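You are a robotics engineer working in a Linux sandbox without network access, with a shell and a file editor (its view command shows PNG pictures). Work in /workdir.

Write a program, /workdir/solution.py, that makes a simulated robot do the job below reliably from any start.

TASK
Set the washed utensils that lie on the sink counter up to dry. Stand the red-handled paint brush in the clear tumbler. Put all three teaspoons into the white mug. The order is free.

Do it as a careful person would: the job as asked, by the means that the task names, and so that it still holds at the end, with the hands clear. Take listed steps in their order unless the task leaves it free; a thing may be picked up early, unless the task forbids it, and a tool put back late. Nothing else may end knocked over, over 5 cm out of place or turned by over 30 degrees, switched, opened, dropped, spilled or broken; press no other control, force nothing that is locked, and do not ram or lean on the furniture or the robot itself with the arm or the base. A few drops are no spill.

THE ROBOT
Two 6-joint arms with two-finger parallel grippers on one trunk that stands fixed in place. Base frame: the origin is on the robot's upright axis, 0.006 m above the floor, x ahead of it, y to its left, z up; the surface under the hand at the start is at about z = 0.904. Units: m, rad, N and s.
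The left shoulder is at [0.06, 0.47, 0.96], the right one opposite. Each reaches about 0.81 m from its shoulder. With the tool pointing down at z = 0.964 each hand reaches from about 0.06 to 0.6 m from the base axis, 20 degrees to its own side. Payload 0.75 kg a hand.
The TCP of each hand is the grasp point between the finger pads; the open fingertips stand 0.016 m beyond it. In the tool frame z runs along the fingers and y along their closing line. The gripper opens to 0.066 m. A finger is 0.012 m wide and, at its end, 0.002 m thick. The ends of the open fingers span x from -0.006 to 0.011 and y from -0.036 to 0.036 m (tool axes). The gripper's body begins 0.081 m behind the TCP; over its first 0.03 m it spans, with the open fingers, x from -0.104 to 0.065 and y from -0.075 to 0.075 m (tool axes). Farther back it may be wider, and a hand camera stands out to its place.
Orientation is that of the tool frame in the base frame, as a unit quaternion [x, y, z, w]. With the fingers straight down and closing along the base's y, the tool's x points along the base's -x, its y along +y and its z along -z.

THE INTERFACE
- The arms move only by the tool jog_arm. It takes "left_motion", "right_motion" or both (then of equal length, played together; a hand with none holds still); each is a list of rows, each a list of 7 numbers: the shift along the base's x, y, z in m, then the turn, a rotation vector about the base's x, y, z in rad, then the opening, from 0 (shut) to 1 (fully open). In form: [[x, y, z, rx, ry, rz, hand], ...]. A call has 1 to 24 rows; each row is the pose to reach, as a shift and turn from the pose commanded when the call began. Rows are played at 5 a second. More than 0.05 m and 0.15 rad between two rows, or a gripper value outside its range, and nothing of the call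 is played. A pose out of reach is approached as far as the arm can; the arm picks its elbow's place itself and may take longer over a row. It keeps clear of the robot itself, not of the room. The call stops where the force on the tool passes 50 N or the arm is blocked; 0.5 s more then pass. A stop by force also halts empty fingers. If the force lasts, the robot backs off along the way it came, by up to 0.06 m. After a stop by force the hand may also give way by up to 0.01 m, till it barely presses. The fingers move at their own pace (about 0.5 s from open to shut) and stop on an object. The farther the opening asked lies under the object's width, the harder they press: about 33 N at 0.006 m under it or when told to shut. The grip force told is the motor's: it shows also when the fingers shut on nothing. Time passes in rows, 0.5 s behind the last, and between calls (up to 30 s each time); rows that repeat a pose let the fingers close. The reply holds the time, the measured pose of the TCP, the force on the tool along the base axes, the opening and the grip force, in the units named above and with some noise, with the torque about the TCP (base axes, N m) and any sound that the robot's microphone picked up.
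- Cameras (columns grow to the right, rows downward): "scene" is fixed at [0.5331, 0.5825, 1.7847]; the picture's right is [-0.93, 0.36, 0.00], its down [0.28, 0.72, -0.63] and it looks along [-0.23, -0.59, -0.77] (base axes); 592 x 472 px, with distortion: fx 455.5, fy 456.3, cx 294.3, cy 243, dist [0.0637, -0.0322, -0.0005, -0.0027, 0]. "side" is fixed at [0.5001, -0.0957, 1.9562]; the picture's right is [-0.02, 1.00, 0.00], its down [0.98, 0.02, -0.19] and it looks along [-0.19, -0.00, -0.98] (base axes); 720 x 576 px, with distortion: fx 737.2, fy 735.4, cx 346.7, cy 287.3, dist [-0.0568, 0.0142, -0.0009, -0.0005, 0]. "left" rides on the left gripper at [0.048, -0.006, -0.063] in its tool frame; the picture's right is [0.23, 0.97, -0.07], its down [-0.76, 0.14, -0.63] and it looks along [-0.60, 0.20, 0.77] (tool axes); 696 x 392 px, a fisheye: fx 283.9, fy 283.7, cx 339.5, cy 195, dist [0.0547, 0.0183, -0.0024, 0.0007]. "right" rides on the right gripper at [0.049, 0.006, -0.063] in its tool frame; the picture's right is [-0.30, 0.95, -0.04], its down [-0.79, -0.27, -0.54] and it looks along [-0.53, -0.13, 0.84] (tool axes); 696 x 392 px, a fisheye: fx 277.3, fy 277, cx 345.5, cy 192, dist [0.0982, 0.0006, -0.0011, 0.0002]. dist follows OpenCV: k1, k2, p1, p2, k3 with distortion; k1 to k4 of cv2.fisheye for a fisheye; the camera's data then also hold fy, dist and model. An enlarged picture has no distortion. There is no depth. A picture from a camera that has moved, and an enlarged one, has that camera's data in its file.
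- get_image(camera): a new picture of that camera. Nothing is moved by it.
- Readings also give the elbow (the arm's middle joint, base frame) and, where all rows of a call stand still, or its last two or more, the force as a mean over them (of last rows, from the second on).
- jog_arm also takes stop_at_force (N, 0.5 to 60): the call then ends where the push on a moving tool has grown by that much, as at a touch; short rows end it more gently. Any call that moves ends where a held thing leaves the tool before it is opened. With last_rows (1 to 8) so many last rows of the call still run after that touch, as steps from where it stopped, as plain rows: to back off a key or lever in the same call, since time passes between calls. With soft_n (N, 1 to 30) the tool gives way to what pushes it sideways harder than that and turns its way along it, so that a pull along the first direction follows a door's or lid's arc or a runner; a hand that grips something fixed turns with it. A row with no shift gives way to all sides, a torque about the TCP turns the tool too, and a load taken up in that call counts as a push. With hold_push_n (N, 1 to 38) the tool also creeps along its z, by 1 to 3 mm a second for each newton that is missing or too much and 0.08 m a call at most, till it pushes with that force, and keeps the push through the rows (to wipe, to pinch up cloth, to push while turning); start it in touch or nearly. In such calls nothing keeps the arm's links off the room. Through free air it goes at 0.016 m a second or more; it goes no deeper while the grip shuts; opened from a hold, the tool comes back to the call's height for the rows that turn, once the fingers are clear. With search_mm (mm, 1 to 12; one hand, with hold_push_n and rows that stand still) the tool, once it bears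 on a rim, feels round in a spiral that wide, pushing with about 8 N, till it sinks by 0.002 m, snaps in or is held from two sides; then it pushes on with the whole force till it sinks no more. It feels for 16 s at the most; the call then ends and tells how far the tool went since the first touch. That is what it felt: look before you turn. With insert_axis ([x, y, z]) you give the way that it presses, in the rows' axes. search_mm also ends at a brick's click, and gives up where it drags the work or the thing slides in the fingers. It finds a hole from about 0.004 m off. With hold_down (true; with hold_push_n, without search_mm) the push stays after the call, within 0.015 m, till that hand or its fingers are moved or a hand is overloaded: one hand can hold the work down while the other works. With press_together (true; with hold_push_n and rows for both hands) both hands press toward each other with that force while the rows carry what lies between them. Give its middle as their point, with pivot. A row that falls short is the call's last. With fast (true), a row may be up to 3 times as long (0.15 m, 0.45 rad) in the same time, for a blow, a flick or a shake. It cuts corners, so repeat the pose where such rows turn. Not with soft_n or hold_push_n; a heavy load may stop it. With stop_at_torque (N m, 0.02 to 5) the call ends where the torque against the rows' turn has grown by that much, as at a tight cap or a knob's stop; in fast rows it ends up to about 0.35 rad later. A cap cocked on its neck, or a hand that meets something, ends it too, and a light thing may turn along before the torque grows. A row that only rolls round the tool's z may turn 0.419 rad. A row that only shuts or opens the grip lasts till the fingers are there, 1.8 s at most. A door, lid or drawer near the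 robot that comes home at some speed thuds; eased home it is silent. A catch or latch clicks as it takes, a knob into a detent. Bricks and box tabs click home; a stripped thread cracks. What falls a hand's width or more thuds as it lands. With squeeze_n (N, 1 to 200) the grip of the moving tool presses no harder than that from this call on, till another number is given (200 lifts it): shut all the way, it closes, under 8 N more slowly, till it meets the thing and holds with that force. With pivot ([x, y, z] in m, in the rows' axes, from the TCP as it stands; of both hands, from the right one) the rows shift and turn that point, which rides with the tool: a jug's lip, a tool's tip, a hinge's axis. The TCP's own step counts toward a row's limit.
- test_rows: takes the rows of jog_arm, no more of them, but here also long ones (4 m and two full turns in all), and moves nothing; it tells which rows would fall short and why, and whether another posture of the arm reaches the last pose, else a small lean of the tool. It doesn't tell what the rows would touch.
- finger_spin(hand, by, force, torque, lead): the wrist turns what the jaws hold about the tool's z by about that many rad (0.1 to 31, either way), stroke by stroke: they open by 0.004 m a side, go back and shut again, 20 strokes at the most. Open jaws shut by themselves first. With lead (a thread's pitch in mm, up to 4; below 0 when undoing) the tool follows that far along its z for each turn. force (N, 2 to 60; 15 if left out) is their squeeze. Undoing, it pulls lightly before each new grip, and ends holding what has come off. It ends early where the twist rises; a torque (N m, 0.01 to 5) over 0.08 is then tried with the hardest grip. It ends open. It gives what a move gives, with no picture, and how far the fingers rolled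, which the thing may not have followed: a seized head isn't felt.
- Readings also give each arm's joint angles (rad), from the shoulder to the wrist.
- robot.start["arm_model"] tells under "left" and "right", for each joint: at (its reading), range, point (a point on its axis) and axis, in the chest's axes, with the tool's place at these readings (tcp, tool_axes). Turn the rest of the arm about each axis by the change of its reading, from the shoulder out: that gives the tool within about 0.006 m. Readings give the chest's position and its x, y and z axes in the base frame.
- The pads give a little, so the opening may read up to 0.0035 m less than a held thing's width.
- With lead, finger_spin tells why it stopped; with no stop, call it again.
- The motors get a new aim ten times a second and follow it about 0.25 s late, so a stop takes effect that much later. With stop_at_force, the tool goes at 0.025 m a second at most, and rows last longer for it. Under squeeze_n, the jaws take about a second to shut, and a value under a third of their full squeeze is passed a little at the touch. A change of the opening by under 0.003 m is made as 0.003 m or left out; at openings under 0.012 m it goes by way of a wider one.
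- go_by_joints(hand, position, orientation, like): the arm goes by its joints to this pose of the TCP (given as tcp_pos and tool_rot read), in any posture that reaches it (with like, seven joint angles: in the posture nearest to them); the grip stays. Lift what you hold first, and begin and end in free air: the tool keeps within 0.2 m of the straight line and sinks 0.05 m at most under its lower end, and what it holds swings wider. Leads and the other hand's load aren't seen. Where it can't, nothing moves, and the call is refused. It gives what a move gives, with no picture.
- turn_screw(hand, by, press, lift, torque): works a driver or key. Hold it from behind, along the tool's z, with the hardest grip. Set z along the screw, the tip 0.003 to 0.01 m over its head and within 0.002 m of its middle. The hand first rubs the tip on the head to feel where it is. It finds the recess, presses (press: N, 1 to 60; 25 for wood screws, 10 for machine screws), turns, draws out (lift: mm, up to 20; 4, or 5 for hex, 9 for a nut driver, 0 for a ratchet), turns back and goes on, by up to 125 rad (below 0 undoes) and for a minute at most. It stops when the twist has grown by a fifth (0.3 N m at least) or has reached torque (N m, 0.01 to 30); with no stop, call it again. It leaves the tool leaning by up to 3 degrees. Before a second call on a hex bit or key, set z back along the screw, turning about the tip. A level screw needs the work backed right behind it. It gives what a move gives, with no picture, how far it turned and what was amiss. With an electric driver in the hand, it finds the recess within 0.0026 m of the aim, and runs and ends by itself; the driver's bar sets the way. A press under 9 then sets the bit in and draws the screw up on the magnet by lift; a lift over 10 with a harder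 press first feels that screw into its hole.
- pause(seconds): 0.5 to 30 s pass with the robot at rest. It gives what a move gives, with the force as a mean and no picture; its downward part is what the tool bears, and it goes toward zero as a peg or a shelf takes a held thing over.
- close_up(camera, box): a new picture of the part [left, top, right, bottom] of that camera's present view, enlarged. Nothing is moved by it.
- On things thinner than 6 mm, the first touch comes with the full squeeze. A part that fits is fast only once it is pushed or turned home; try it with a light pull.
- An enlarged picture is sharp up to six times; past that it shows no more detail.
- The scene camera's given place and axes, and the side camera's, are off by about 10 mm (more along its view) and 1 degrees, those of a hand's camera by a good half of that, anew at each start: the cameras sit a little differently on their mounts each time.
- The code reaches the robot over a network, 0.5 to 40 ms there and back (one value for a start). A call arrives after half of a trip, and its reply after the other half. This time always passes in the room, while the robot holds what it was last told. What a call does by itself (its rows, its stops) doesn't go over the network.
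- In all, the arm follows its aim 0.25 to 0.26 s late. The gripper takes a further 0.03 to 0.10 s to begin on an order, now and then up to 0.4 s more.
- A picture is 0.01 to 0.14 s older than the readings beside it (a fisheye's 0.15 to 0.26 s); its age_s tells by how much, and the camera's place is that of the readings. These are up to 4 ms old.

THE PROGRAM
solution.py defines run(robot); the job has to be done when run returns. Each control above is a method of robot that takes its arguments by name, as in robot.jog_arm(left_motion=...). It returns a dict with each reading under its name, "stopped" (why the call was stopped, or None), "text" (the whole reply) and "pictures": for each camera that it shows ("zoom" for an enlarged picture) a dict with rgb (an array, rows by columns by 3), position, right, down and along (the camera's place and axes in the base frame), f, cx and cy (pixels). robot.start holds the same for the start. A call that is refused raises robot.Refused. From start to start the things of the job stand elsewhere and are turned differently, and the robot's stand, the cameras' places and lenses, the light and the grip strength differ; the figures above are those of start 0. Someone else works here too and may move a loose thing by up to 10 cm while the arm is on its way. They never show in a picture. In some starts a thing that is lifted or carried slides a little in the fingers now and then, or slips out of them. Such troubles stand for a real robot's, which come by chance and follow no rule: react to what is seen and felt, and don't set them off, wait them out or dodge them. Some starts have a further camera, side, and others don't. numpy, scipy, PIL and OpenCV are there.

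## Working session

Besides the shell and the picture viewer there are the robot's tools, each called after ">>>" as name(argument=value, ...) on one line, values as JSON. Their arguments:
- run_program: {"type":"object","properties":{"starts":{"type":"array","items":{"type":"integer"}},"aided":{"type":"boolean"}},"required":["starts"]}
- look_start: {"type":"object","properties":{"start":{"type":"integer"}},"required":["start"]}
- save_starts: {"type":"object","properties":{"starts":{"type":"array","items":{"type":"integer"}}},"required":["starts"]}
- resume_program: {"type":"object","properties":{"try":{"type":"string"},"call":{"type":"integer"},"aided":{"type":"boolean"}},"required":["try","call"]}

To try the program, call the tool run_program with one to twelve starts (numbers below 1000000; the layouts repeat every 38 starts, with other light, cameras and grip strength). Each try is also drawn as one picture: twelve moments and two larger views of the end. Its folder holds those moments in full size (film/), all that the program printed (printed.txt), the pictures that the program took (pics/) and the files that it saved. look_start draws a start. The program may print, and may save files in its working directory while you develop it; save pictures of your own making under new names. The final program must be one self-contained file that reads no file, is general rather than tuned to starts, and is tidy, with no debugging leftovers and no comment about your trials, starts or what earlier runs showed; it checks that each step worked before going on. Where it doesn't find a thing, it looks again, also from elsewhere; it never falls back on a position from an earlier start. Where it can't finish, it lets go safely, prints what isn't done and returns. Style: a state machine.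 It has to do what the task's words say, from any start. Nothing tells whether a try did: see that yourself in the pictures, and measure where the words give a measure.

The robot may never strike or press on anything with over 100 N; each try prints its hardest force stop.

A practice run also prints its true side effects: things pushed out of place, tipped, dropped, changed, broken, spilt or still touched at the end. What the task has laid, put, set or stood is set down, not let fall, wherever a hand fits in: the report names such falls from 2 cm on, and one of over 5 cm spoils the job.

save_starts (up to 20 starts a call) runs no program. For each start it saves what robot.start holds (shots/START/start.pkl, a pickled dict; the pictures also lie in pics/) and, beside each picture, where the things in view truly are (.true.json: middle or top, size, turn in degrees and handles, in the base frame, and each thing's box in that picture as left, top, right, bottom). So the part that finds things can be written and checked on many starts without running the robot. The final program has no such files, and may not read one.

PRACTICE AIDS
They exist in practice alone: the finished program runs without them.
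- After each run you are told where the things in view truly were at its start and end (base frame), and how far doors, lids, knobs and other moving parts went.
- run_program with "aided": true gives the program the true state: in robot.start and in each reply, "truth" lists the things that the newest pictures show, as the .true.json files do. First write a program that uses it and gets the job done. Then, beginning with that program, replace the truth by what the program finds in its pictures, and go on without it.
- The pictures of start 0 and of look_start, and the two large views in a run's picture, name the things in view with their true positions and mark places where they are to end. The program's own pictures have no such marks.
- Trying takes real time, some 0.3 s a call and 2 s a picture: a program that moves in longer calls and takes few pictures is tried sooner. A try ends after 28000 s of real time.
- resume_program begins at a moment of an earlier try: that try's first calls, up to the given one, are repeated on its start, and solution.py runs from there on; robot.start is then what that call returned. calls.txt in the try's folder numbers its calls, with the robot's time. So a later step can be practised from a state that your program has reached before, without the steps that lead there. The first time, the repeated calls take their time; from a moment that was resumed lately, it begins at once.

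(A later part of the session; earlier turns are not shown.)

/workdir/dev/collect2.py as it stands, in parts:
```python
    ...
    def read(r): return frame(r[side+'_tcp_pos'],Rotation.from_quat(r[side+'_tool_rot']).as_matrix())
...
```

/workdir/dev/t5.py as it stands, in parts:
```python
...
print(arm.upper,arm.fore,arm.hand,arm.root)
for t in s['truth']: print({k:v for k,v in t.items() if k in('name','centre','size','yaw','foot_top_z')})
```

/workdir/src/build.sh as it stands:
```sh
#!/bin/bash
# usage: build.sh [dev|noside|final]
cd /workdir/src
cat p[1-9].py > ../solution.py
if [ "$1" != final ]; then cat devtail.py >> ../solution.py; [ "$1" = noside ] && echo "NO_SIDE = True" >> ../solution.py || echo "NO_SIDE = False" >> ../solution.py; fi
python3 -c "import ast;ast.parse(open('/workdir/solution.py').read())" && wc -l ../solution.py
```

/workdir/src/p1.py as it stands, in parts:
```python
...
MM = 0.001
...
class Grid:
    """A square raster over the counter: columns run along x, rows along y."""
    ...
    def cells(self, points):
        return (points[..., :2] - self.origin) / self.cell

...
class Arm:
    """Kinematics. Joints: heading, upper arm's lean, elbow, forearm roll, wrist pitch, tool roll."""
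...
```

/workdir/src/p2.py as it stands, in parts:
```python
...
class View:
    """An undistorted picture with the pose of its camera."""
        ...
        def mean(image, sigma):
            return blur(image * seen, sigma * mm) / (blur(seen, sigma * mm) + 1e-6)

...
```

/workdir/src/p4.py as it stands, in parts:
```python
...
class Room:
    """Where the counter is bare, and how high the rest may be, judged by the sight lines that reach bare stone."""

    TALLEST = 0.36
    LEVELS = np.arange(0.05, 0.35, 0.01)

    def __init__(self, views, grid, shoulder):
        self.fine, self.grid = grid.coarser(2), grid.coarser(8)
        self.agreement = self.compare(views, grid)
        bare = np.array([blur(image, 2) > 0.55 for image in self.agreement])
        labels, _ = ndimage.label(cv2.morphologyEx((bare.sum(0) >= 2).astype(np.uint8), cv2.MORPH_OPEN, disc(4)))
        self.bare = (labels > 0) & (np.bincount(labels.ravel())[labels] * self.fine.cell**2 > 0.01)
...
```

>>> run_program(starts=[3,16], aided=true)

```text
start 3: the program ran to its end; ended at 40 s after 27 calls; force stops 0; side effects: none; picture: runs/007_start3/film.png
truly, at the start (base frame, m): teaspoon middle [0.447, 0.647, 0.908], turned -58.0 degrees; transfer-wrapped mug middle [0.638, 0.493, 0.948], turned -7.0 degrees; teaspoon middle [0.449, 0.741, 0.908], turned 115.0 degrees; teaspoon middle [0.537, 0.705, 0.908], turned -39.0 degrees; paint brush middle [0.42, 0.538, 0.91], turned -44.0 degrees; tumbler middle [0.312, 0.722, 0.946], turned 27.0 degrees
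truly, at the end (base frame, m): teaspoon middle [0.447, 0.647, 0.908], turned -58.0 degrees; transfer-wrapped mug middle [0.638, 0.493, 0.948], turned -7.0 degrees; teaspoon middle [0.449, 0.741, 0.908], turned 115.0 degrees; teaspoon middle [0.537, 0.705, 0.908], turned -39.0 degrees; paint brush middle [0.42, 0.538, 0.91], turned -44.0 degrees; tumbler middle [0.312, 0.722, 0.946], turned 27.0 degrees; paper towel roll middle [0.779, 0.324, 1.334], turned -133.0 degrees; microwave door middle [0.819, 0.194, 1.052], turned to 0.0 degrees (shut 0.0, open 100.0); tall steel canister lid middle [0.79, 0.658, 1.174], turned -115.0 degrees; tall steel canister middle [0.79, 0.658, 1.043], turned -115.0 degrees; microwave turntable middle [0.946, 0.315, 0.95], turned to 0.0 degrees (shut 0.0, open 90.0)
truly, parts that move: spoon drawer slides from 0 (shut) to 351 (open) mm: 0 at the start, 0 to 0 on the way, 0 at the end; microwave door turns from 0 (shut) to 100 (open) degrees: 0 at the start, 0 to 0 on the way, 0 at the end; microwave turntable turns from 0 (shut) to 90 (open) degrees: 0 at the start, 0 to 0 on the way, 0 at the end
real time 62 cpu 9

start 16: the program ran to its end; ended at 36 s after 25 calls; force stops 0; side effects: none; picture: runs/007_start16/film.png
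truly, at the start (base frame, m): teaspoon middle [0.433, -0.177, 0.923], turned -74.0 degrees; transfer-wrapped mug middle [0.431, 0.015, 0.963], turned -172.0 degrees; teaspoon middle [0.496, -0.22, 0.923], turned -69.0 degrees; teaspoon middle [0.597, -0.151, 0.923], turned 86.0 degrees; paint brush middle [0.347, -0.224, 0.924], turned 91.0 degrees; tumbler middle [0.474, -0.333, 0.959], turned -81.0 degrees; tap spout middle [0.686, 0.573, 1.188], turned to 0.0 degrees (shut 0.0, open 60.0); tall steel canister lid middle [0.668, -0.429, 1.183], turned 161.0 degrees
truly, at the end (base frame, m): teaspoon middle [0.433, -0.177, 0.923], turned -74.0 degrees; transfer-wrapped mug middle [0.431, 0.015, 0.963], turned -172.0 degrees; teaspoon middle [0.496, -0.22, 0.923], turned -69.0 degrees; teaspoon middle [0.597, -0.151, 0.923], turned 86.0 degrees; paint brush middle [0.347, -0.224, 0.924], turned 91.0 degrees; tumbler middle [0.474, -0.333, 0.959], turned -81.0 degrees; tall steel canister middle [0.668, -0.429, 1.054], turned 161.0 degrees; tall steel canister lid middle [0.668, -0.429, 1.183], turned 161.0 degrees; chalkboard sign middle [0.732, -0.178, 1.087], turned -119.0 degrees; jar of cloves middle [0.58, 0.014, 0.962], turned 177.0 degrees; spoon drawer middle [0.479, -0.24, 0.761], slid to 0.0 (shut 0.0, open 0.351); terracotta pot middle [0.702, 0.014, 1.039], turned 141.0 degrees; terracotta pot middle [0.702, 0.014, 0.999], turned 141.0 degrees; paper towel roll middle [0.47, -0.641, 1.34], turned -176.0 degrees; terracotta pot middle [0.702, 0.014, 0.959], turned 141.0 degrees; tap spout middle [0.686, 0.573, 1.188], turned to 0.0 degrees (shut 0.0, open 60.0)
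truly, parts that move: tap spout turns from 0 (shut) to 60 (open) degrees: 0 at the start, 0 to 0 on the way, 0 at the end; spoon drawer slides from 0 (shut) to 351 (open) mm: 0 at the start, 0 to 0 on the way, 0 at the end; microwave door turns from 0 (shut) to 100 (open) degrees: 0 at the start, 0 to 0 on the way, 0 at the end
real time 60 cpu 9
```

```bash
cd /workdir; cat runs/007_start3/log.txt; cut -c1-150 runs/007_start16/log.txt; ls -la --time-style=full-iso runs/007_start3/*.pkl runs/007_start16/*.pkl; head -5 runs/007_start3/calls.txt
```

```text
   13   move 7 t 8.0 to [0.407 0.777 0.238] err [ 0.1  3.  -9.2] dq [ -2  28 -15  16  20   3] s 1.0 F [-18.3, -18.4, -16.6]
   17   move 9 t 10.8 to [0.51  0.566 0.212] err [-3.3 -0.1  1.5] dq [ -2 -16  17   9 -10 -20] s -1.0 F [17.0, 4.3, 6.9]
   25   move 12 t 17.2 to [0.198 0.672 0.248] err [2.7 0.3 1.1] dq [ 28   9 -11 -46   7  35] s 1.0 F [-4.2, -8.9, -11.8]
   28   move 14 t 19.9 to [0.45  0.717 0.232] err [ 2.3 -6.   3.2] dq [-16  -5  -1   5   3  -1] s 1.0 F [-19.6, -5.5, -11.5]
   32   move 16 t 22.4 to [0.488 0.613 0.244] err [ 2.3 -0.1 -0.5] dq [ -3  12 -13   5   9  -2] s -1.0 F [19.8, 1.8, 9.0]
   39   move 18 t 26.7 to [0.335 0.807 0.241] err [-1.8 -1.7 -3.4] dq [ 0 -5 16  1 -1 -7] s 1.0 F [-9.3, -14.0, -12.7]
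   45   move 20 t 32.2 to [0.463 0.548 0.224] err [-0.4  1.   0.1] dq [ -5 -19  23  15 -35  -8] s 1.0 F [-9.9, -2.5, -5.0]
   49   move 22 t 34.8 to [0.221 0.724 0.245] err [-1.   0.9  8.8] dq [  4  -5 -21   0   6   8] s -1.0 F [9.6, 6.7, 10.5]
   54   move 24 t 38.1 to [0.565 0.483 0.23 ] err [ -2.1  -2.4 -13.6] dq [ -9  13  12  15  16 -27] s 1.0 F [-16.9, -0.7, -7.4]
   57   move 26 t 39.7 to [0.571 0.394 0.236] err [ 0.9 -1.  -2.1] dq [-1  3  3 -2 -5  9] s 1.0 F [-22.7, 2.5, -14.3]
   10   move 6 t 4.9 to [ 0.361 -0.156  0.234] err [-0.5  0.8 -4.4] dq [  9  13  -7 -16  16   4] s 1.0 F [-0.4, -0.2, 5.3]
   16   move 8 t 9.5 to [ 0.233 -0.065  0.243] err [-0.2 -0.  -1.9] dq [-10  -7  18  24 -16  -3] s 1.0 F [-6.5, -10.8, -10.3]
   21   move 10 t 12.9 to [ 0.321 -0.24   0.223] err [0.4 0.4 5.9] dq [ -6   6 -30  11  19 -16] s -1.0 F [5.3, 14.2, 7.6]
   25   move 12 t 15.9 to [ 0.425 -0.199  0.212] err [-1.2  0.9 -4.2] dq [  9  10   5 -15  10   0] s 1.0 F [-11.5, -14.1, -9.7]
   28   move 14 t 17.7 to [ 0.496 -0.22   0.242] err [0.3 0.  0.7] dq [  3   5 -11  -7  11  11] s -1.0 F [14.5, 13.2, 11.0]
   35   move 16 t 22.4 to [ 0.244 -0.018  0.224] err [ 2.1 -1.1  0.6] dq [-9  3 -6 10  7  5] s 1.0 F [-7.1, -16.4, -10.0]
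   41   move 18 t 26.6 to [ 0.381 -0.399  0.216] err [-0.8 -1.7 -3.5] dq [ -8 -20  34   6 -35 -15] s 1.0 F [-11.1, -1.4, -9.7]
   47   move 20 t 30.8 to [ 0.38  -0.373  0.192] err [0.3 1.3 5. ] dq [ 13 -11  -1 -17 -11  15] s -1.0 F [13.1, 3.2, 8.4]
   51   move 22 t 33.2 to [ 0.421 -0.302  0.222] err [ 0.5 -1.  -4.3] dq [  4   7  -1 -16   5  20] s 1.0 F [-11.5, -2.3, -7.4]
   55   move 24 t 35.8 to [ 0.558 -0.322  0.202] err [-1.1  1.3 -6.9] dq [  1  10   1   7  11 -20] s 1.0 F [-19.5, -10.2, -10.5]
-rw-r--r-- 1 agent agent 9653409 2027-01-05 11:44:07.301399523 +0000 runs/007_start16/001_survey.pkl
-rw-r--r-- 1 agent agent 9825916 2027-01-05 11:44:06.670288433 +0000 runs/007_start3/001_survey.pkl
1 0.1 s close_up
2 0.2 s close_up
3 0.7 s close_up
4 0.7 s close_up
5 0.8 s close_up
```

View /workdir/runs/007_start3/film.png

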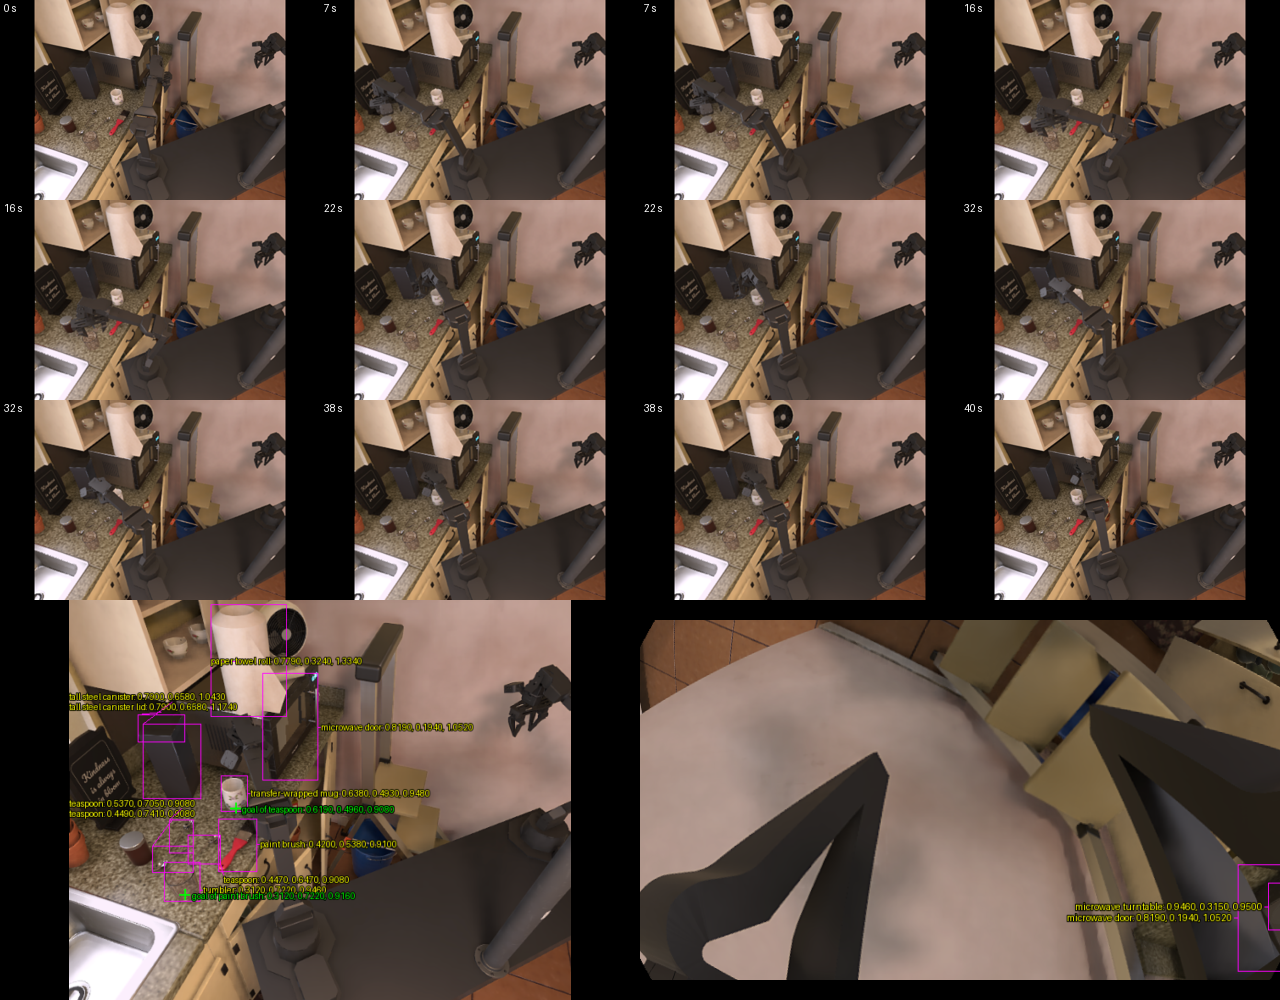

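```bash
cd /workdir/src && sed -i 's/TALLEST = 0.36/TALLEST = 0.6/' p4.py && ./build.sh dev
```

```text
903 ../solution.py
```

>>> run_program(starts=[1,7,8,12,19,21,22,23,26,36], aided=true)

```text
start 1: the program ran to its end; ended at 33 s after 25 calls; force stops 0; side effects: none; picture: runs/008_start1/film.png
truly, at the start (base frame, m): teaspoon middle [0.514, -0.042, 0.922], turned -75.0 degrees; transfer-wrapped mug middle [0.573, 0.099, 0.962], turned 26.0 degrees; teaspoon middle [0.587, -0.114, 0.922], turned -82.0 degrees; teaspoon middle [0.693, -0.098, 0.922], turned 94.0 degrees; paint brush middle [0.476, -0.157, 0.924], turned 103.0 degrees; tumbler middle [0.61, -0.297, 0.96], turned -165.0 degrees
truly, at the end (base frame, m): teaspoon middle [0.514, -0.042, 0.922], turned -75.0 degrees; transfer-wrapped mug middle [0.573, 0.099, 0.962], turned 26.0 degrees; teaspoon middle [0.587, -0.114, 0.922], turned -82.0 degrees; teaspoon middle [0.693, -0.098, 0.922], turned 94.0 degrees; paint brush middle [0.476, -0.157, 0.924], turned 103.0 degrees; tumbler middle [0.61, -0.297, 0.96], turned -165.0 degrees; jar of cloves middle [0.761, 0.045, 0.966], turned -121.0 degrees; spoon drawer middle [0.519, -0.151, 0.76], slid to 0.067 (shut 0.0, open 0.351); chalkboard sign middle [0.856, -0.097, 1.086], turned -111.0 degrees
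truly, parts that move: spoon drawer slides from 0 (shut) to 351 (open) mm: 67 at the start, 67 to 67 on the way, 67 at the end; microwave door turns from 0 (shut) to 100 (open) degrees: 0 at the start, 0 to 0 on the way, 0 at the end
real time 57 cpu 9

start 7: the program ran to its end; ended at 38 s after 26 calls; force stops 0; side effects: none; picture: runs/008_start7/film.png
truly, at the start (base frame, m): teaspoon middle [0.533, -0.171, 0.921], turned -67.0 degrees; transfer-wrapped mug middle [0.572, 0.0, 0.961], turned -94.0 degrees; teaspoon middle [0.599, -0.147, 0.921], turned -91.0 degrees; teaspoon middle [0.427, -0.127, 0.921], turned 108.0 degrees; paint brush middle [0.691, -0.187, 0.922], turned 108.0 degrees; tumbler middle [0.554, -0.357, 0.956], turned -105.0 degrees
truly, at the end (base frame, m): teaspoon middle [0.533, -0.171, 0.921], turned -67.0 degrees; transfer-wrapped mug middle [0.572, 0.0, 0.961], turned -94.0 degrees; teaspoon middle [0.599, -0.147, 0.921], turned -91.0 degrees; teaspoon middle [0.427, -0.127, 0.921], turned 108.0 degrees; paint brush middle [0.691, -0.187, 0.922], turned 108.0 degrees; tumbler middle [0.554, -0.357, 0.956], turned -105.0 degrees; tall steel canister lid middle [0.733, -0.402, 1.193], turned -134.0 degrees; tall steel canister middle [0.733, -0.402, 1.058], turned -134.0 degrees; paper towel roll middle [0.592, -0.617, 1.335], turned -174.0 degrees; microwave door middle [0.539, -0.742, 1.065], turned to 0.0 degrees (shut 0.0, open 100.0); chalkboard sign middle [0.849, -0.218, 1.085], turned -119.0 degrees
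truly, parts that move: spoon drawer slides from 0 (shut) to 351 (open) mm: 0 at the start, 0 to 0 on the way, 0 at the end; microwave door turns from 0 (shut) to 100 (open) degrees: 0 at the start, 0 to 0 on the way, 0 at the end
real time 69 cpu 10

start 8: the program ran to its end; ended at 35 s after 25 calls; force stops 0; side effects: none; picture: runs/008_start8/film.png
truly, at the start (base frame, m): teaspoon middle [0.495, -0.171, 0.918], turned 106.0 degrees; transfer-wrapped mug middle [0.501, -0.349, 0.958], turned -176.0 degrees; teaspoon middle [0.545, -0.192, 0.918], turned -69.0 degrees; teaspoon middle [0.676, -0.272, 0.918], turned 97.0 degrees; paint brush middle [0.399, -0.231, 0.919], turned -91.0 degrees; tumbler middle [0.467, 0.001, 0.957], turned -74.0 degrees; paper towel roll middle [0.523, -0.643, 1.335], turned -178.0 degrees
truly, at the end (base frame, m): teaspoon middle [0.495, -0.171, 0.918], turned 106.0 degrees; transfer-wrapped mug middle [0.501, -0.349, 0.958], turned -176.0 degrees; teaspoon middle [0.545, -0.192, 0.918], turned -69.0 degrees; teaspoon middle [0.676, -0.272, 0.918], turned 97.0 degrees; paint brush middle [0.399, -0.231, 0.919], turned -91.0 degrees; tumbler middle [0.467, 0.001, 0.957], turned -74.0 degrees; chalkboard sign middle [0.79, -0.211, 1.064], turned -109.0 degrees; tall steel canister lid middle [0.732, -0.439, 1.191], turned -139.0 degrees; jar of cloves middle [0.661, 0.015, 0.962], turned 125.0 degrees; tall steel canister middle [0.732, -0.439, 1.056], turned -139.0 degrees; spoon drawer middle [0.484, -0.245, 0.756], slid to 0.0593 (shut 0.0, open 0.351); terracotta pot middle [0.841, -0.007, 1.042], turned -144.0 degrees; terracotta pot middle [0.841, -0.007, 1.0], turned -144.0 degrees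; terracotta pot middle [0.841, -0.007, 0.957], turned -144.0 degrees
truly, parts that move: spoon drawer slides from 0 (shut) to 351 (open) mm: 59.3 at the start, 59.3 to 59.3 on the way, 59.3 at the end; microwave door turns from 0 (shut) to 100 (open) degrees: 0 at the start, 0 to 0 on the way, 0 at the end
real time 73 cpu 10

start 12: the program ran to its end; ended at 39 s after 26 calls; force stops 0; side effects: none; picture: runs/008_start12/film.png
truly, at the start (base frame, m): teaspoon middle [0.435, -0.225, 0.926], turned 92.0 degrees; transfer-wrapped mug middle [0.474, -0.374, 0.966], turned -113.0 degrees; teaspoon middle [0.477, -0.192, 0.926], turned -80.0 degrees; teaspoon middle [0.559, -0.208, 0.926], turned 81.0 degrees; paint brush middle [0.356, -0.22, 0.927], turned -90.0 degrees; tumbler middle [0.509, 0.031, 0.963], turned 47.0 degrees; tall steel canister lid middle [0.64, -0.443, 1.194], turned 159.0 degrees; paper towel roll middle [0.414, -0.636, 1.36], turned 177.0 degrees; tall steel canister middle [0.64, -0.443, 1.061], turned 159.0 degrees
truly, at the end (base frame, m): teaspoon middle [0.435, -0.225, 0.926], turned 92.0 degrees; transfer-wrapped mug middle [0.474, -0.374, 0.966], turned -113.0 degrees; teaspoon middle [0.477, -0.192, 0.926], turned -80.0 degrees; teaspoon middle [0.559, -0.208, 0.926], turned 81.0 degrees; paint brush middle [0.356, -0.22, 0.927], turned -90.0 degrees; tumbler middle [0.509, 0.031, 0.963], turned 47.0 degrees; jar of cloves middle [0.655, -0.03, 0.964], turned -146.0 degrees; chalkboard sign middle [0.724, -0.202, 1.068], turned -174.0 degrees; tall steel canister lid middle [0.64, -0.443, 1.194], turned 159.0 degrees; terracotta pot middle [0.812, -0.016, 1.05], turned -134.0 degrees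; tall steel canister middle [0.64, -0.443, 1.061], turned 159.0 degrees; terracotta pot middle [0.812, -0.016, 1.007], turned -134.0 degrees; spoon drawer middle [0.409, -0.235, 0.763], slid to 0.0615 (shut 0.0, open 0.351); terracotta pot middle [0.812, -0.016, 0.964], turned -134.0 degrees
truly, parts that move: spoon drawer slides from 0 (shut) to 351 (open) mm: 61.5 at the start, 61.5 to 61.5 on the way, 61.5 at the end; microwave door turns from 0 (shut) to 100 (open) degrees: 0 at the start, 0 to 0 on the way, 0 at the end; microwave turntable turns from 0 (shut) to 90 (open) degrees: 0 at the start, 0 to 0 on the way, 0 at the end
real time 69 cpu 10

start 19: the program ran to its end; ended at 37 s after 26 calls; force stops 0; side effects: none; picture: runs/008_start19/film.png
truly, at the start (base frame, m): teaspoon middle [0.495, -0.101, 0.926], turned -95.0 degrees; transfer-wrapped mug middle [0.544, 0.054, 0.966], turned 36.0 degrees; teaspoon middle [0.573, -0.113, 0.926], turned -92.0 degrees; teaspoon middle [0.614, -0.242, 0.926], turned 85.0 degrees; paint brush middle [0.4, -0.03, 0.927], turned -94.0 degrees; tumbler middle [0.413, -0.293, 0.963], turned -155.0 degrees; tall steel canister lid middle [0.691, -0.352, 1.201], turned 174.0 degrees; tall steel canister middle [0.691, -0.352, 1.065], turned 174.0 degrees
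truly, at the end (base frame, m): teaspoon middle [0.495, -0.101, 0.926], turned -95.0 degrees; transfer-wrapped mug middle [0.544, 0.054, 0.966], turned 36.0 degrees; teaspoon middle [0.573, -0.113, 0.926], turned -92.0 degrees; teaspoon middle [0.614, -0.242, 0.926], turned 85.0 degrees; paint brush middle [0.4, -0.03, 0.927], turned -94.0 degrees; tumbler middle [0.413, -0.293, 0.963], turned -155.0 degrees; jar of cloves middle [0.723, -0.008, 0.97], turned 153.0 degrees; tall steel canister lid middle [0.691, -0.352, 1.201], turned 174.0 degrees; tall steel canister middle [0.691, -0.352, 1.065], turned 174.0 degrees; chalkboard sign middle [0.797, -0.179, 1.069], turned 178.0 degrees; spoon drawer middle [0.514, -0.166, 0.764], slid to 0.0262 (shut 0.0, open 0.351); terracotta pot middle [0.831, 0.042, 1.044], turned -169.0 degrees; terracotta pot middle [0.831, 0.042, 1.004], turned -169.0 degrees; terracotta pot middle [0.831, 0.042, 0.963], turned -169.0 degrees
truly, parts that move: spoon drawer slides from 0 (shut) to 351 (open) mm: 26.2 at the start, 26.2 to 26.2 on the way, 26.2 at the end; microwave door turns from 0 (shut) to 100 (open) degrees: 0 at the start, 0 to 0 on the way, 0 at the end; microwave turntable turns from 0 (shut) to 90 (open) degrees: 0 at the start, 0 to 0 on the way, 0 at the end
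real time 66 cpu 9

start 21: the program ran to its end; ended at 37 s after 26 calls; force stops 0; side effects: none; picture: runs/008_start21/film.png
truly, at the start (base frame, m): teaspoon middle [0.478, -0.106, 0.91], turned 108.0 degrees; transfer-wrapped mug middle [0.575, -0.412, 0.95], turned -55.0 degrees; teaspoon middle [0.563, -0.208, 0.91], turned -95.0 degrees; teaspoon middle [0.646, -0.22, 0.91], turned 76.0 degrees; paint brush middle [0.397, -0.295, 0.91], turned 97.0 degrees; tumbler middle [0.546, -0.067, 0.946], turned -172.0 degrees; tap spout middle [0.707, 0.577, 1.175], turned to 0.0 degrees (shut 0.0, open 60.0); tall steel canister lid middle [0.73, -0.419, 1.186], turned 158.0 degrees
truly, at the end (base frame, m): teaspoon middle [0.478, -0.106, 0.91], turned 108.0 degrees; transfer-wrapped mug middle [0.575, -0.412, 0.95], turned -55.0 degrees; teaspoon middle [0.563, -0.208, 0.91], turned -95.0 degrees; teaspoon middle [0.646, -0.22, 0.91], turned 76.0 degrees; paint brush middle [0.397, -0.295, 0.91], turned 97.0 degrees; tumbler middle [0.546, -0.067, 0.946], turned -172.0 degrees; jar of cloves middle [0.661, 0.028, 0.949], turned 157.0 degrees; chalkboard sign middle [0.795, -0.196, 1.075], turned -145.0 degrees; tall steel canister lid middle [0.73, -0.419, 1.186], turned 158.0 degrees; tall steel canister middle [0.73, -0.419, 1.049], turned 158.0 degrees; spoon drawer middle [0.539, -0.244, 0.747], slid to 0.0 (shut 0.0, open 0.351); terracotta pot middle [0.826, 0.01, 1.031], turned 133.0 degrees; tap spout middle [0.707, 0.577, 1.175], turned to 0.0 degrees (shut 0.0, open 60.0); terracotta pot middle [0.826, 0.01, 0.989], turned 133.0 degrees
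truly, parts that move: tap spout turns from 0 (shut) to 60 (open) degrees: 0 at the start, 0 to 0 on the way, 0 at the end; spoon drawer slides from 0 (shut) to 351 (open) mm: 0 at the start, 0 to 0 on the way, 0 at the end; microwave door turns from 0 (shut) to 100 (open) degrees: 0 at the start, 0 to 0 on the way, 0 at the end; little fan switch turns from -22 (shut) to 22 (open) degrees: -22 at the start, -22 to -22 on the way, -22 at the end; microwave turntable turns from 0 (shut) to 90 (open) degrees: 0 at the start, 0 to 0 on the way, 0 at the end
real time 71 cpu 10

start 22: the program ran to its end; ended at 38 s after 25 calls; force stops 0; side effects: none; picture: runs/008_start22/film.png
truly, at the start (base frame, m): teaspoon middle [0.399, -0.396, 0.909], turned 71.0 degrees; transfer-wrapped mug middle [0.52, -0.484, 0.948], turned 93.0 degrees; teaspoon middle [0.668, -0.291, 0.909], turned -94.0 degrees; teaspoon middle [0.548, -0.371, 0.909], turned 167.0 degrees; paint brush middle [0.483, -0.238, 0.91], turned 14.0 degrees; tumbler middle [0.413, -0.17, 0.946], turned -173.0 degrees; silk rose sprig middle [0.294, 0.813, 1.039], turned -88.0 degrees; silk rose sprig middle [0.356, 0.806, 1.074], turned 2.0 degrees; silk rose sprig middle [0.301, 0.867, 1.047], turned -178.0 degrees; square vase middle [0.325, 0.835, 0.991], turned -177.0 degrees; silk rose sprig middle [0.358, 0.857, 1.038], turned 92.0 degrees
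truly, at the end (base frame, m): teaspoon middle [0.399, -0.396, 0.909], turned 71.0 degrees; transfer-wrapped mug middle [0.52, -0.484, 0.948], turned 93.0 degrees; teaspoon middle [0.668, -0.291, 0.909], turned -94.0 degrees; teaspoon middle [0.548, -0.371, 0.909], turned 167.0 degrees; paint brush middle [0.483, -0.238, 0.91], turned 14.0 degrees; tumbler middle [0.413, -0.17, 0.946], turned -173.0 degrees; tall steel canister lid middle [0.705, -0.593, 1.168], turned -175.0 degrees; tall steel canister middle [0.705, -0.593, 1.04], turned -175.0 degrees; silk rose sprig middle [0.294, 0.813, 1.039], turned -88.0 degrees; paper towel roll middle [0.521, -0.783, 1.329], turned -178.0 degrees; silk rose sprig middle [0.356, 0.806, 1.074], turned 2.0 degrees; chalkboard sign middle [0.815, -0.345, 1.06], turned -92.0 degrees; microwave door middle [0.459, -0.904, 1.052], turned to 0.0 degrees (shut 0.0, open 100.0); silk rose sprig middle [0.301, 0.867, 1.047], turned -178.0 degrees; square vase middle [0.325, 0.835, 0.991], turned -177.0 degrees; spoon drawer middle [0.502, -0.383, 0.746], slid to 0.0376 (shut 0.0, open 0.351)
truly, parts that move: spoon drawer slides from 0 (shut) to 351 (open) mm: 37.6 at the start, 37.6 to 37.6 on the way, 37.6 at the end; microwave door turns from 0 (shut) to 100 (open) degrees: 0 at the start, 0 to 0 on the way, 0 at the end
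real time 73 cpu 10

start 23: the program ran to its end; ended at 35 s after 25 calls; force stops 0; side effects: none; picture: runs/008_start23/film.png
truly, at the start (base frame, m): teaspoon middle [0.474, -0.084, 0.916], turned -79.0 degrees; transfer-wrapped mug middle [0.498, -0.269, 0.956], turned -108.0 degrees; teaspoon middle [0.543, -0.065, 0.916], turned -95.0 degrees; teaspoon middle [0.609, -0.159, 0.916], turned -82.0 degrees; paint brush middle [0.381, 0.018, 0.917], turned -84.0 degrees; tumbler middle [0.484, 0.077, 0.953], turned -93.0 degrees; tall steel canister lid middle [0.633, -0.358, 1.187], turned -161.0 degrees
truly, at the end (base frame, m): teaspoon middle [0.474, -0.084, 0.916], turned -79.0 degrees; transfer-wrapped mug middle [0.498, -0.269, 0.956], turned -108.0 degrees; teaspoon middle [0.543, -0.065, 0.916], turned -95.0 degrees; teaspoon middle [0.609, -0.159, 0.916], turned -82.0 degrees; paint brush middle [0.381, 0.018, 0.917], turned -84.0 degrees; tumbler middle [0.484, 0.077, 0.953], turned -93.0 degrees; jar of cloves middle [0.611, 0.085, 0.955], turned 153.0 degrees; spoon drawer middle [0.448, -0.127, 0.754], slid to 0.0653 (shut 0.0, open 0.351)
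truly, parts that move: spoon drawer slides from 0 (shut) to 351 (open) mm: 65.3 at the start, 65.3 to 65.3 on the way, 65.3 at the end; microwave door turns from 0 (shut) to 100 (open) degrees: 0 at the start, 0 to 0 on the way, 0 at the end; microwave turntable turns from 0 (shut) to 90 (open) degrees: 0 at the start, 0 to 0 on the way, 0 at the end
real time 58 cpu 9

start 26: the program ran to its end; ended at 39 s after 26 calls; force stops 0; side effects: none; picture: runs/008_start26/film.png
truly, at the start (base frame, m): teaspoon middle [0.398, -0.134, 0.912], turned -86.0 degrees; transfer-wrapped mug middle [0.472, 0.025, 0.952], turned -26.0 degrees; teaspoon middle [0.477, -0.13, 0.912], turned -89.0 degrees; teaspoon middle [0.594, -0.168, 0.912], turned 104.0 degrees; paint brush middle [0.317, -0.139, 0.912], turned -85.0 degrees; tumbler middle [0.443, -0.289, 0.948], turned 100.0 degrees; tall steel canister lid middle [0.62, -0.373, 1.186], turned 173.0 degrees; tall steel canister middle [0.62, -0.373, 1.051], turned 173.0 degrees; tap spout middle [0.711, 0.605, 1.177], turned to 0.0 degrees (shut 0.0, open 60.0)
truly, at the end (base frame, m): teaspoon middle [0.398, -0.134, 0.912], turned -86.0 degrees; transfer-wrapped mug middle [0.472, 0.025, 0.952], turned -26.0 degrees; teaspoon middle [0.477, -0.13, 0.912], turned -89.0 degrees; teaspoon middle [0.594, -0.168, 0.912], turned 104.0 degrees; paint brush middle [0.317, -0.139, 0.912], turned -85.0 degrees; tumbler middle [0.443, -0.289, 0.948], turned 100.0 degrees; jar of cloves middle [0.583, 0.063, 0.953], turned -168.0 degrees; tap spout middle [0.711, 0.605, 1.177], turned to 0.0 degrees (shut 0.0, open 60.0); spoon drawer middle [0.426, -0.198, 0.749], slid to 0.0397 (shut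 0.0, open 0.351)
truly, parts that move: tap spout turns from 0 (shut) to 60 (open) degrees: 0 at the start, 0 to 0 on the way, 0 at the end; spoon drawer slides from 0 (shut) to 351 (open) mm: 39.7 at the start, 39.7 to 39.7 on the way, 39.7 at the end; microwave door turns from 0 (shut) to 100 (open) degrees: 0 at the start, 0 to 0 on the way, 0 at the end
real time 68 cpu 10

start 36: the program ran to its end; ended at 40 s after 26 calls; force stops 0; side effects: none; picture: runs/008_start36/film.png
truly, at the start (base frame, m): teaspoon middle [0.368, -0.253, 0.92], turned 81.0 degrees; transfer-wrapped mug middle [0.413, -0.461, 0.96], turned -99.0 degrees; teaspoon middle [0.527, -0.237, 0.92], turned -79.0 degrees; teaspoon middle [0.591, -0.23, 0.92], turned 89.0 degrees; paint brush middle [0.47, -0.242, 0.921], turned 98.0 degrees; tumbler middle [0.504, -0.08, 0.958], turned -18.0 degrees; silk rose sprig middle [0.32, 0.896, 1.05], turned -91.0 degrees; silk rose sprig middle [0.382, 0.885, 1.086], turned -1.0 degrees; tall steel canister lid middle [0.686, -0.498, 1.184], turned -175.0 degrees
truly, at the end (base frame, m): teaspoon middle [0.368, -0.253, 0.92], turned 81.0 degrees; transfer-wrapped mug middle [0.413, -0.461, 0.96], turned -99.0 degrees; teaspoon middle [0.527, -0.237, 0.92], turned -79.0 degrees; teaspoon middle [0.591, -0.23, 0.92], turned 89.0 degrees; paint brush middle [0.47, -0.242, 0.921], turned 98.0 degrees; tumbler middle [0.504, -0.08, 0.958], turned -18.0 degrees; jar of cloves middle [0.681, -0.119, 0.959], turned -121.0 degrees; terracotta pot middle [0.81, -0.073, 1.037], turned 165.0 degrees; terracotta pot middle [0.81, -0.073, 0.996], turned 165.0 degrees; silk rose sprig middle [0.32, 0.896, 1.05],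 turned -91.0 degrees; terracotta pot middle [0.81, -0.073, 0.956], turned 165.0 degrees; spoon drawer middle [0.497, -0.311, 0.758], slid to 0.0 (shut 0.0, open 0.351); silk rose sprig middle [0.382, 0.885, 1.086], turned -1.0 degrees; chalkboard sign middle [0.768, -0.343, 1.072], turned -166.0 degrees
truly, parts that move: microwave door turns from 0 (shut) to 100 (open) degrees: 0 at the start, 0 to 0 on the way, 0 at the end; microwave turntable turns from 0 (shut) to 90 (open) degrees: 0 at the start, 0 to 0 on the way, 0 at the end; spoon drawer slides from 0 (shut) to 351 (open) mm: 0 at the start, 0 to 0 on the way, 0 at the end
real time 73 cpu 10
```

```bash
cd /workdir/dev && cat > lib.py <<'EOF'
import pickle,time,sys,glob
exec(''.join(open(f).read() for f in sorted(glob.glob('/workdir/src/p[1-9].py'))))
np.set_printoptions(precision=3,suppress=True,linewidth=200)
def unpack(d):
    L=d['lens']; T=d['told']
    v=View(d['camera'],dict(rgb=cv2.imdecode(d['rgb'],1),f=L[0,0],cx=L[0,2],cy=L[1,2],position=T[:3,3],right=T[:3,0],down=T[:3,1],along=T[:3,2]))
    v.pose=d['pose']; v.clear=cv2.imdecode(d['clear'],0).astype(np.float32); v.edges*=v.clear[...,None]
    return v
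def load(f):
    d=pickle.load(open(f,'rb')); d['views']=[unpack(v) for v in d['views']]
    d['arm']=Arm(d['start'],d['side']); d['arm'].counter_height=d['z0']; d['grid']=Grid(d['centre'],0.5,1.25*MM)
    return d
def col(x,n=300): return cv2.resize(cv2.applyColorMap((np.clip(x,0,1)*255).astype(np.uint8),cv2.COLORMAP_TURBO),(n,n),interpolation=cv2.INTER_NEAREST)
def sheet(ims,n,f='/tmp/a.jpg'):
    ims=list(ims)+[ims[0]*0]*(-len(ims)%n); cv2.imwrite(f,np.vstack([np.hstack(ims[i:i+n]) for i in range(0,len(ims),n)]).astype(np.uint8))
SURVEYS=sorted(glob.glob('/workdir/runs/00[78]_start*/001_survey.pkl'),key=lambda f:int(f.split('start')[1].split('/')[0]))
def tag(f): return f.split('start')[1].split('/')[0]
EOF
cat > t6.py <<'EOF'
from lib import *
ims=[]
for f in SURVEYS:
    d=load(f); R=Room(d['views'],d['grid'],d['arm'].shoulder)
    z=[t for t in d['start']['truth'] if 'brush' in t['name']][0]['foot_top_z'][0]
    print(tag(f),len(d['views']),'dz',round((d['z0']-z)*1e3,1),d['values'][1:10])
    top=np.clip(np.sort(R.agreement,0)[-3:].mean(0),0,1)
    a=cv2.resize(np.dstack([top*255]*3),(330,330)); b=col(R.heights/0.36,330)
    im=(0.5*a+0.5*b).astype(np.uint8)
    for v in d['views'][2:]: cv2.circle(im,tuple((R.grid.cells(v.pose[:3,3])*3.3).astype(int).tolist()),2,(0,255,0),-1)
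    cv2.putText(im,tag(f),(5,20),0,0.6,(255,255,255)); ims.append(im)
sheet(ims,4)
EOF
python3 t6.py
```

```text
1 13 dz -5.7 [-0.     0.002  0.005  0.051  0.004  0.071 -0.003 -0.003 -0.001]
3 13 dz 1.5 [ 0.     0.01  -0.014 -0.035  0.002  0.015 -0.001 -0.002 -0.013]
7 13 dz 0.8 [-0.    -0.001 -0.003  0.053 -0.027  0.01   0.001 -0.003  0.012]
8 13 dz 7.8 [ 0.     0.001 -0.016 -0.009  0.024  0.028  0.     0.003 -0.01 ]
12 13 dz 0.2 [-0.    -0.001 -0.003  0.014  0.028  0.04   0.001  0.001 -0.007]
16 13 dz -1.2 [ 0.     0.002 -0.     0.006 -0.002  0.037  0.001 -0.002  0.008]
19 13 dz -2.5 [ 0.     0.007  0.001 -0.053  0.024  0.029 -0.002  0.004  0.005]
21 13 dz -0.5 [ 0.    -0.001  0.005 -0.028 -0.018 -0.026  0.003 -0.    -0.005]
22 13 dz -1.7 [-0.    -0.     0.004  0.009  0.025 -0.005  0.    -0.004  0.005]
23 13 dz -2.8 [-0.001 -0.003  0.002  0.083  0.024  0.004 -0.003 -0.     0.006]
26 13 dz -1.8 [ 0.     0.003 -0.002  0.021 -0.061 -0.011  0.005 -0.003  0.002]
36 13 dz 1.8 [-0.     0.004 -0.003 -0.022  0.052  0.047  0.003 -0.003 -0.007]
```

View /tmp/a.jpg

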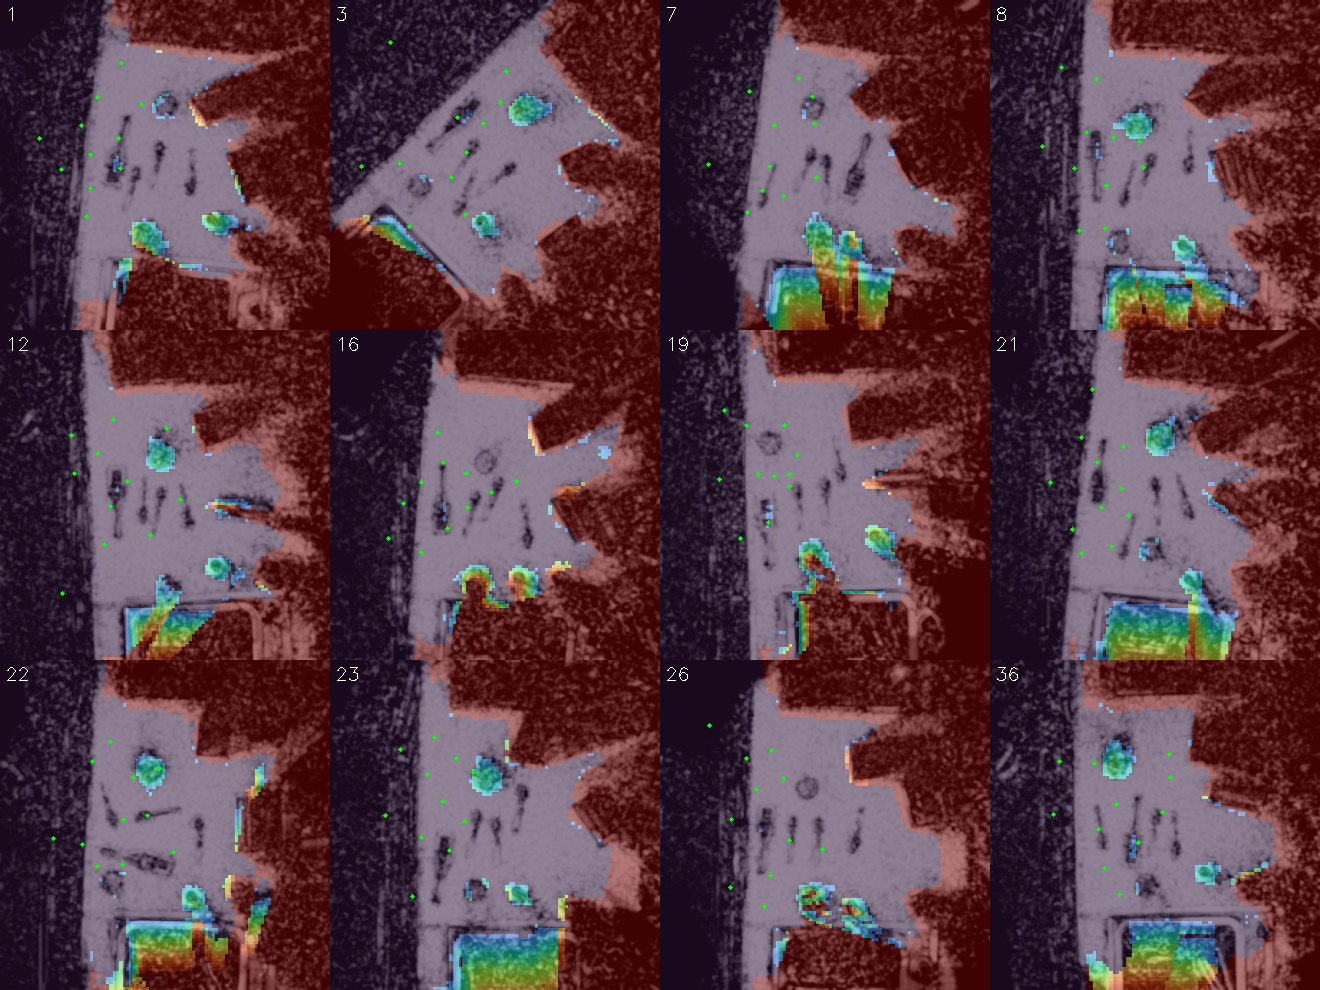

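```bash
cd /workdir; ls src dev runs; cat src/p4.py | head -90
```

```text
dev:
an1.py
an2.py
an3.py
an4.py
an5.py
an6.py
an7.py
an8.py
an9.py
base0.py
collect1.py
collect2.py
lib.py
reg0.py
t.py
t1.py
t2.py
t3.py
t4.py
t5.py
t6.py

runs:
003_start0
004_start0
004_start1
004_start3
004_start5
005_start2
005_start7
006_start2
006_start7
007_start16
007_start3
008_start1
008_start12
008_start19
008_start21
008_start22
008_start23
008_start26
008_start36
008_start7
008_start8

src:
build.sh
devtail.py
p1.py
p2.py
p3.py
p4.py
p5.py
p6.py
p7.py


# ---------------------------------------------------------------- free space

class Room:
    """Where the counter is bare, and how high the rest may be, judged by the sight lines that reach bare stone."""

    TALLEST = 0.6
    LEVELS = np.arange(0.05, 0.35, 0.01)

    def __init__(self, views, grid, shoulder):
        self.fine, self.grid = grid.coarser(2), grid.coarser(8)
        self.agreement = self.compare(views, grid)
        bare = np.array([blur(image, 2) > 0.55 for image in self.agreement])
        labels, _ = ndimage.label(cv2.morphologyEx((bare.sum(0) >= 2).astype(np.uint8), cv2.MORPH_OPEN, disc(4)))
        self.bare = (labels > 0) & (np.bincount(labels.ravel())[labels] * self.fine.cell**2 > 0.01)
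        self.heights = self.carve(views, bare & self.bare)
        self.depth = self.behind_front_edge(shoulder)
        self.heights[self.depth < 0.02] = 0.0
        inner = cv2.erode(cv2.dilate(self.bare[::4, ::4].astype(np.uint8), disc(6)), disc(12))
        self.outside = ndimage.distance_transform_edt(inner == 0) * self.grid.cell
        self.leave_out([])

    @staticmethod
    def compare(views, grid):
        """For each view, how well its speckle agrees with that of the others."""
        patterns = [view.speckle(grid) for view in views]
        total, window = sum(patterns), 4 * MM / grid.cell

        def local(first, second):
            return blur(first * second, window)[::2, ::2]

        return np.array([local(p, total - p) / np.sqrt((local(p, p) + 0.1) * (local(total - p, total - p) + 0.1))
                         for p in patterns])

    def carve(self, views, bare):
        heights = np.full((self.grid.size, self.grid.size), self.TALLEST)
        for level, (view, mask) in product(self.LEVELS[::-1], list(zip(views, bare.astype(np.float32)))):
            eye = view.pose[:3, 3]
            if eye[2] > level + 0.01:
                ends = eye + (self.grid.points() - eye) * eye[2] / (eye[2] - level)
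                heights[sample(mask, self.fine.cells(ends).astype(np.float32)) > 0.5] = level
        return heights * (heights > self.LEVELS[0])

    def behind_front_edge(self, shoulder):
        """Each cell's distance from the straight edge that the bare stone turns to the robot."""
        cells = self.grid.points() - shoulder
        stone = cells[self.bare[::4, ::4]]
        if not len(stone):
            return length(cells) - 0.2
        normals = compass(np.radians(np.arange(-80, 81)))
        depths = stone @ normals.T
        edge = np.percentile(depths, 0.5, axis=0)
        best = np.argmax((depths < edge + 0.02).sum(0) * (edge > 0.05))
        return cells @ normals[best] - edge[best]

    def leave_out(self, vessels):
        """Makes the distance field of everything but the vessels, whose shapes are known more exactly."""
        heights = self.heights.copy()
        for vessel in vessels:
            apart = length(self.grid.points() - vessel.centre) - vessel.radius
            heights[(apart < 0.012) | (apart < 0.06) & (heights < vessel.height + 0.035)] = 0.0
        solid = np.arange(50)[:, None, None] * self.grid.cell < heights - 1e-6
        self.field = (ndimage.distance_transform_edt(~solid) - ndimage.distance_transform_edt(solid)) * self.grid.cell

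    def off_counter(self, points):
        """How far points lie outside the part of the counter where a falling thing would stay."""
        columns, rows = self.grid.cells(points).T
        return ndimage.map_coordinates(self.outside, [rows, columns], order=1, mode="nearest")

    def targets(self):
        """Spots on and beside the bare stone, at which a survey should look."""
        near = cv2.dilate(self.bare[::4, ::4].astype(np.uint8), disc(6)) > 0
        near |= length(self.grid.points()[..., :2] - self.grid.centre) < 0.15
        return self.grid.points()[::3, ::3][(near & (self.depth > 0) & (self.depth < 0.5))[::3, ::3]]

    def distance(self, points):
        columns, rows = np.moveaxis(self.grid.cells(points), -1, 0)
        return ndimage.map_coordinates(self.field, [points[..., 2] / self.grid.cell, rows, columns],
                                       order=1, mode="nearest")


class Space:
    """The arm's clearance from the room, from upright cylinders and from single points."""

    def __init__(self, arm, room, vessels, points=()):
        self.arm, self.room, self.vessels = arm, room, vessels
        self.points = cKDTree(np.vstack([-UP, *points]))

    def distance(self, points, entered=None):
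```

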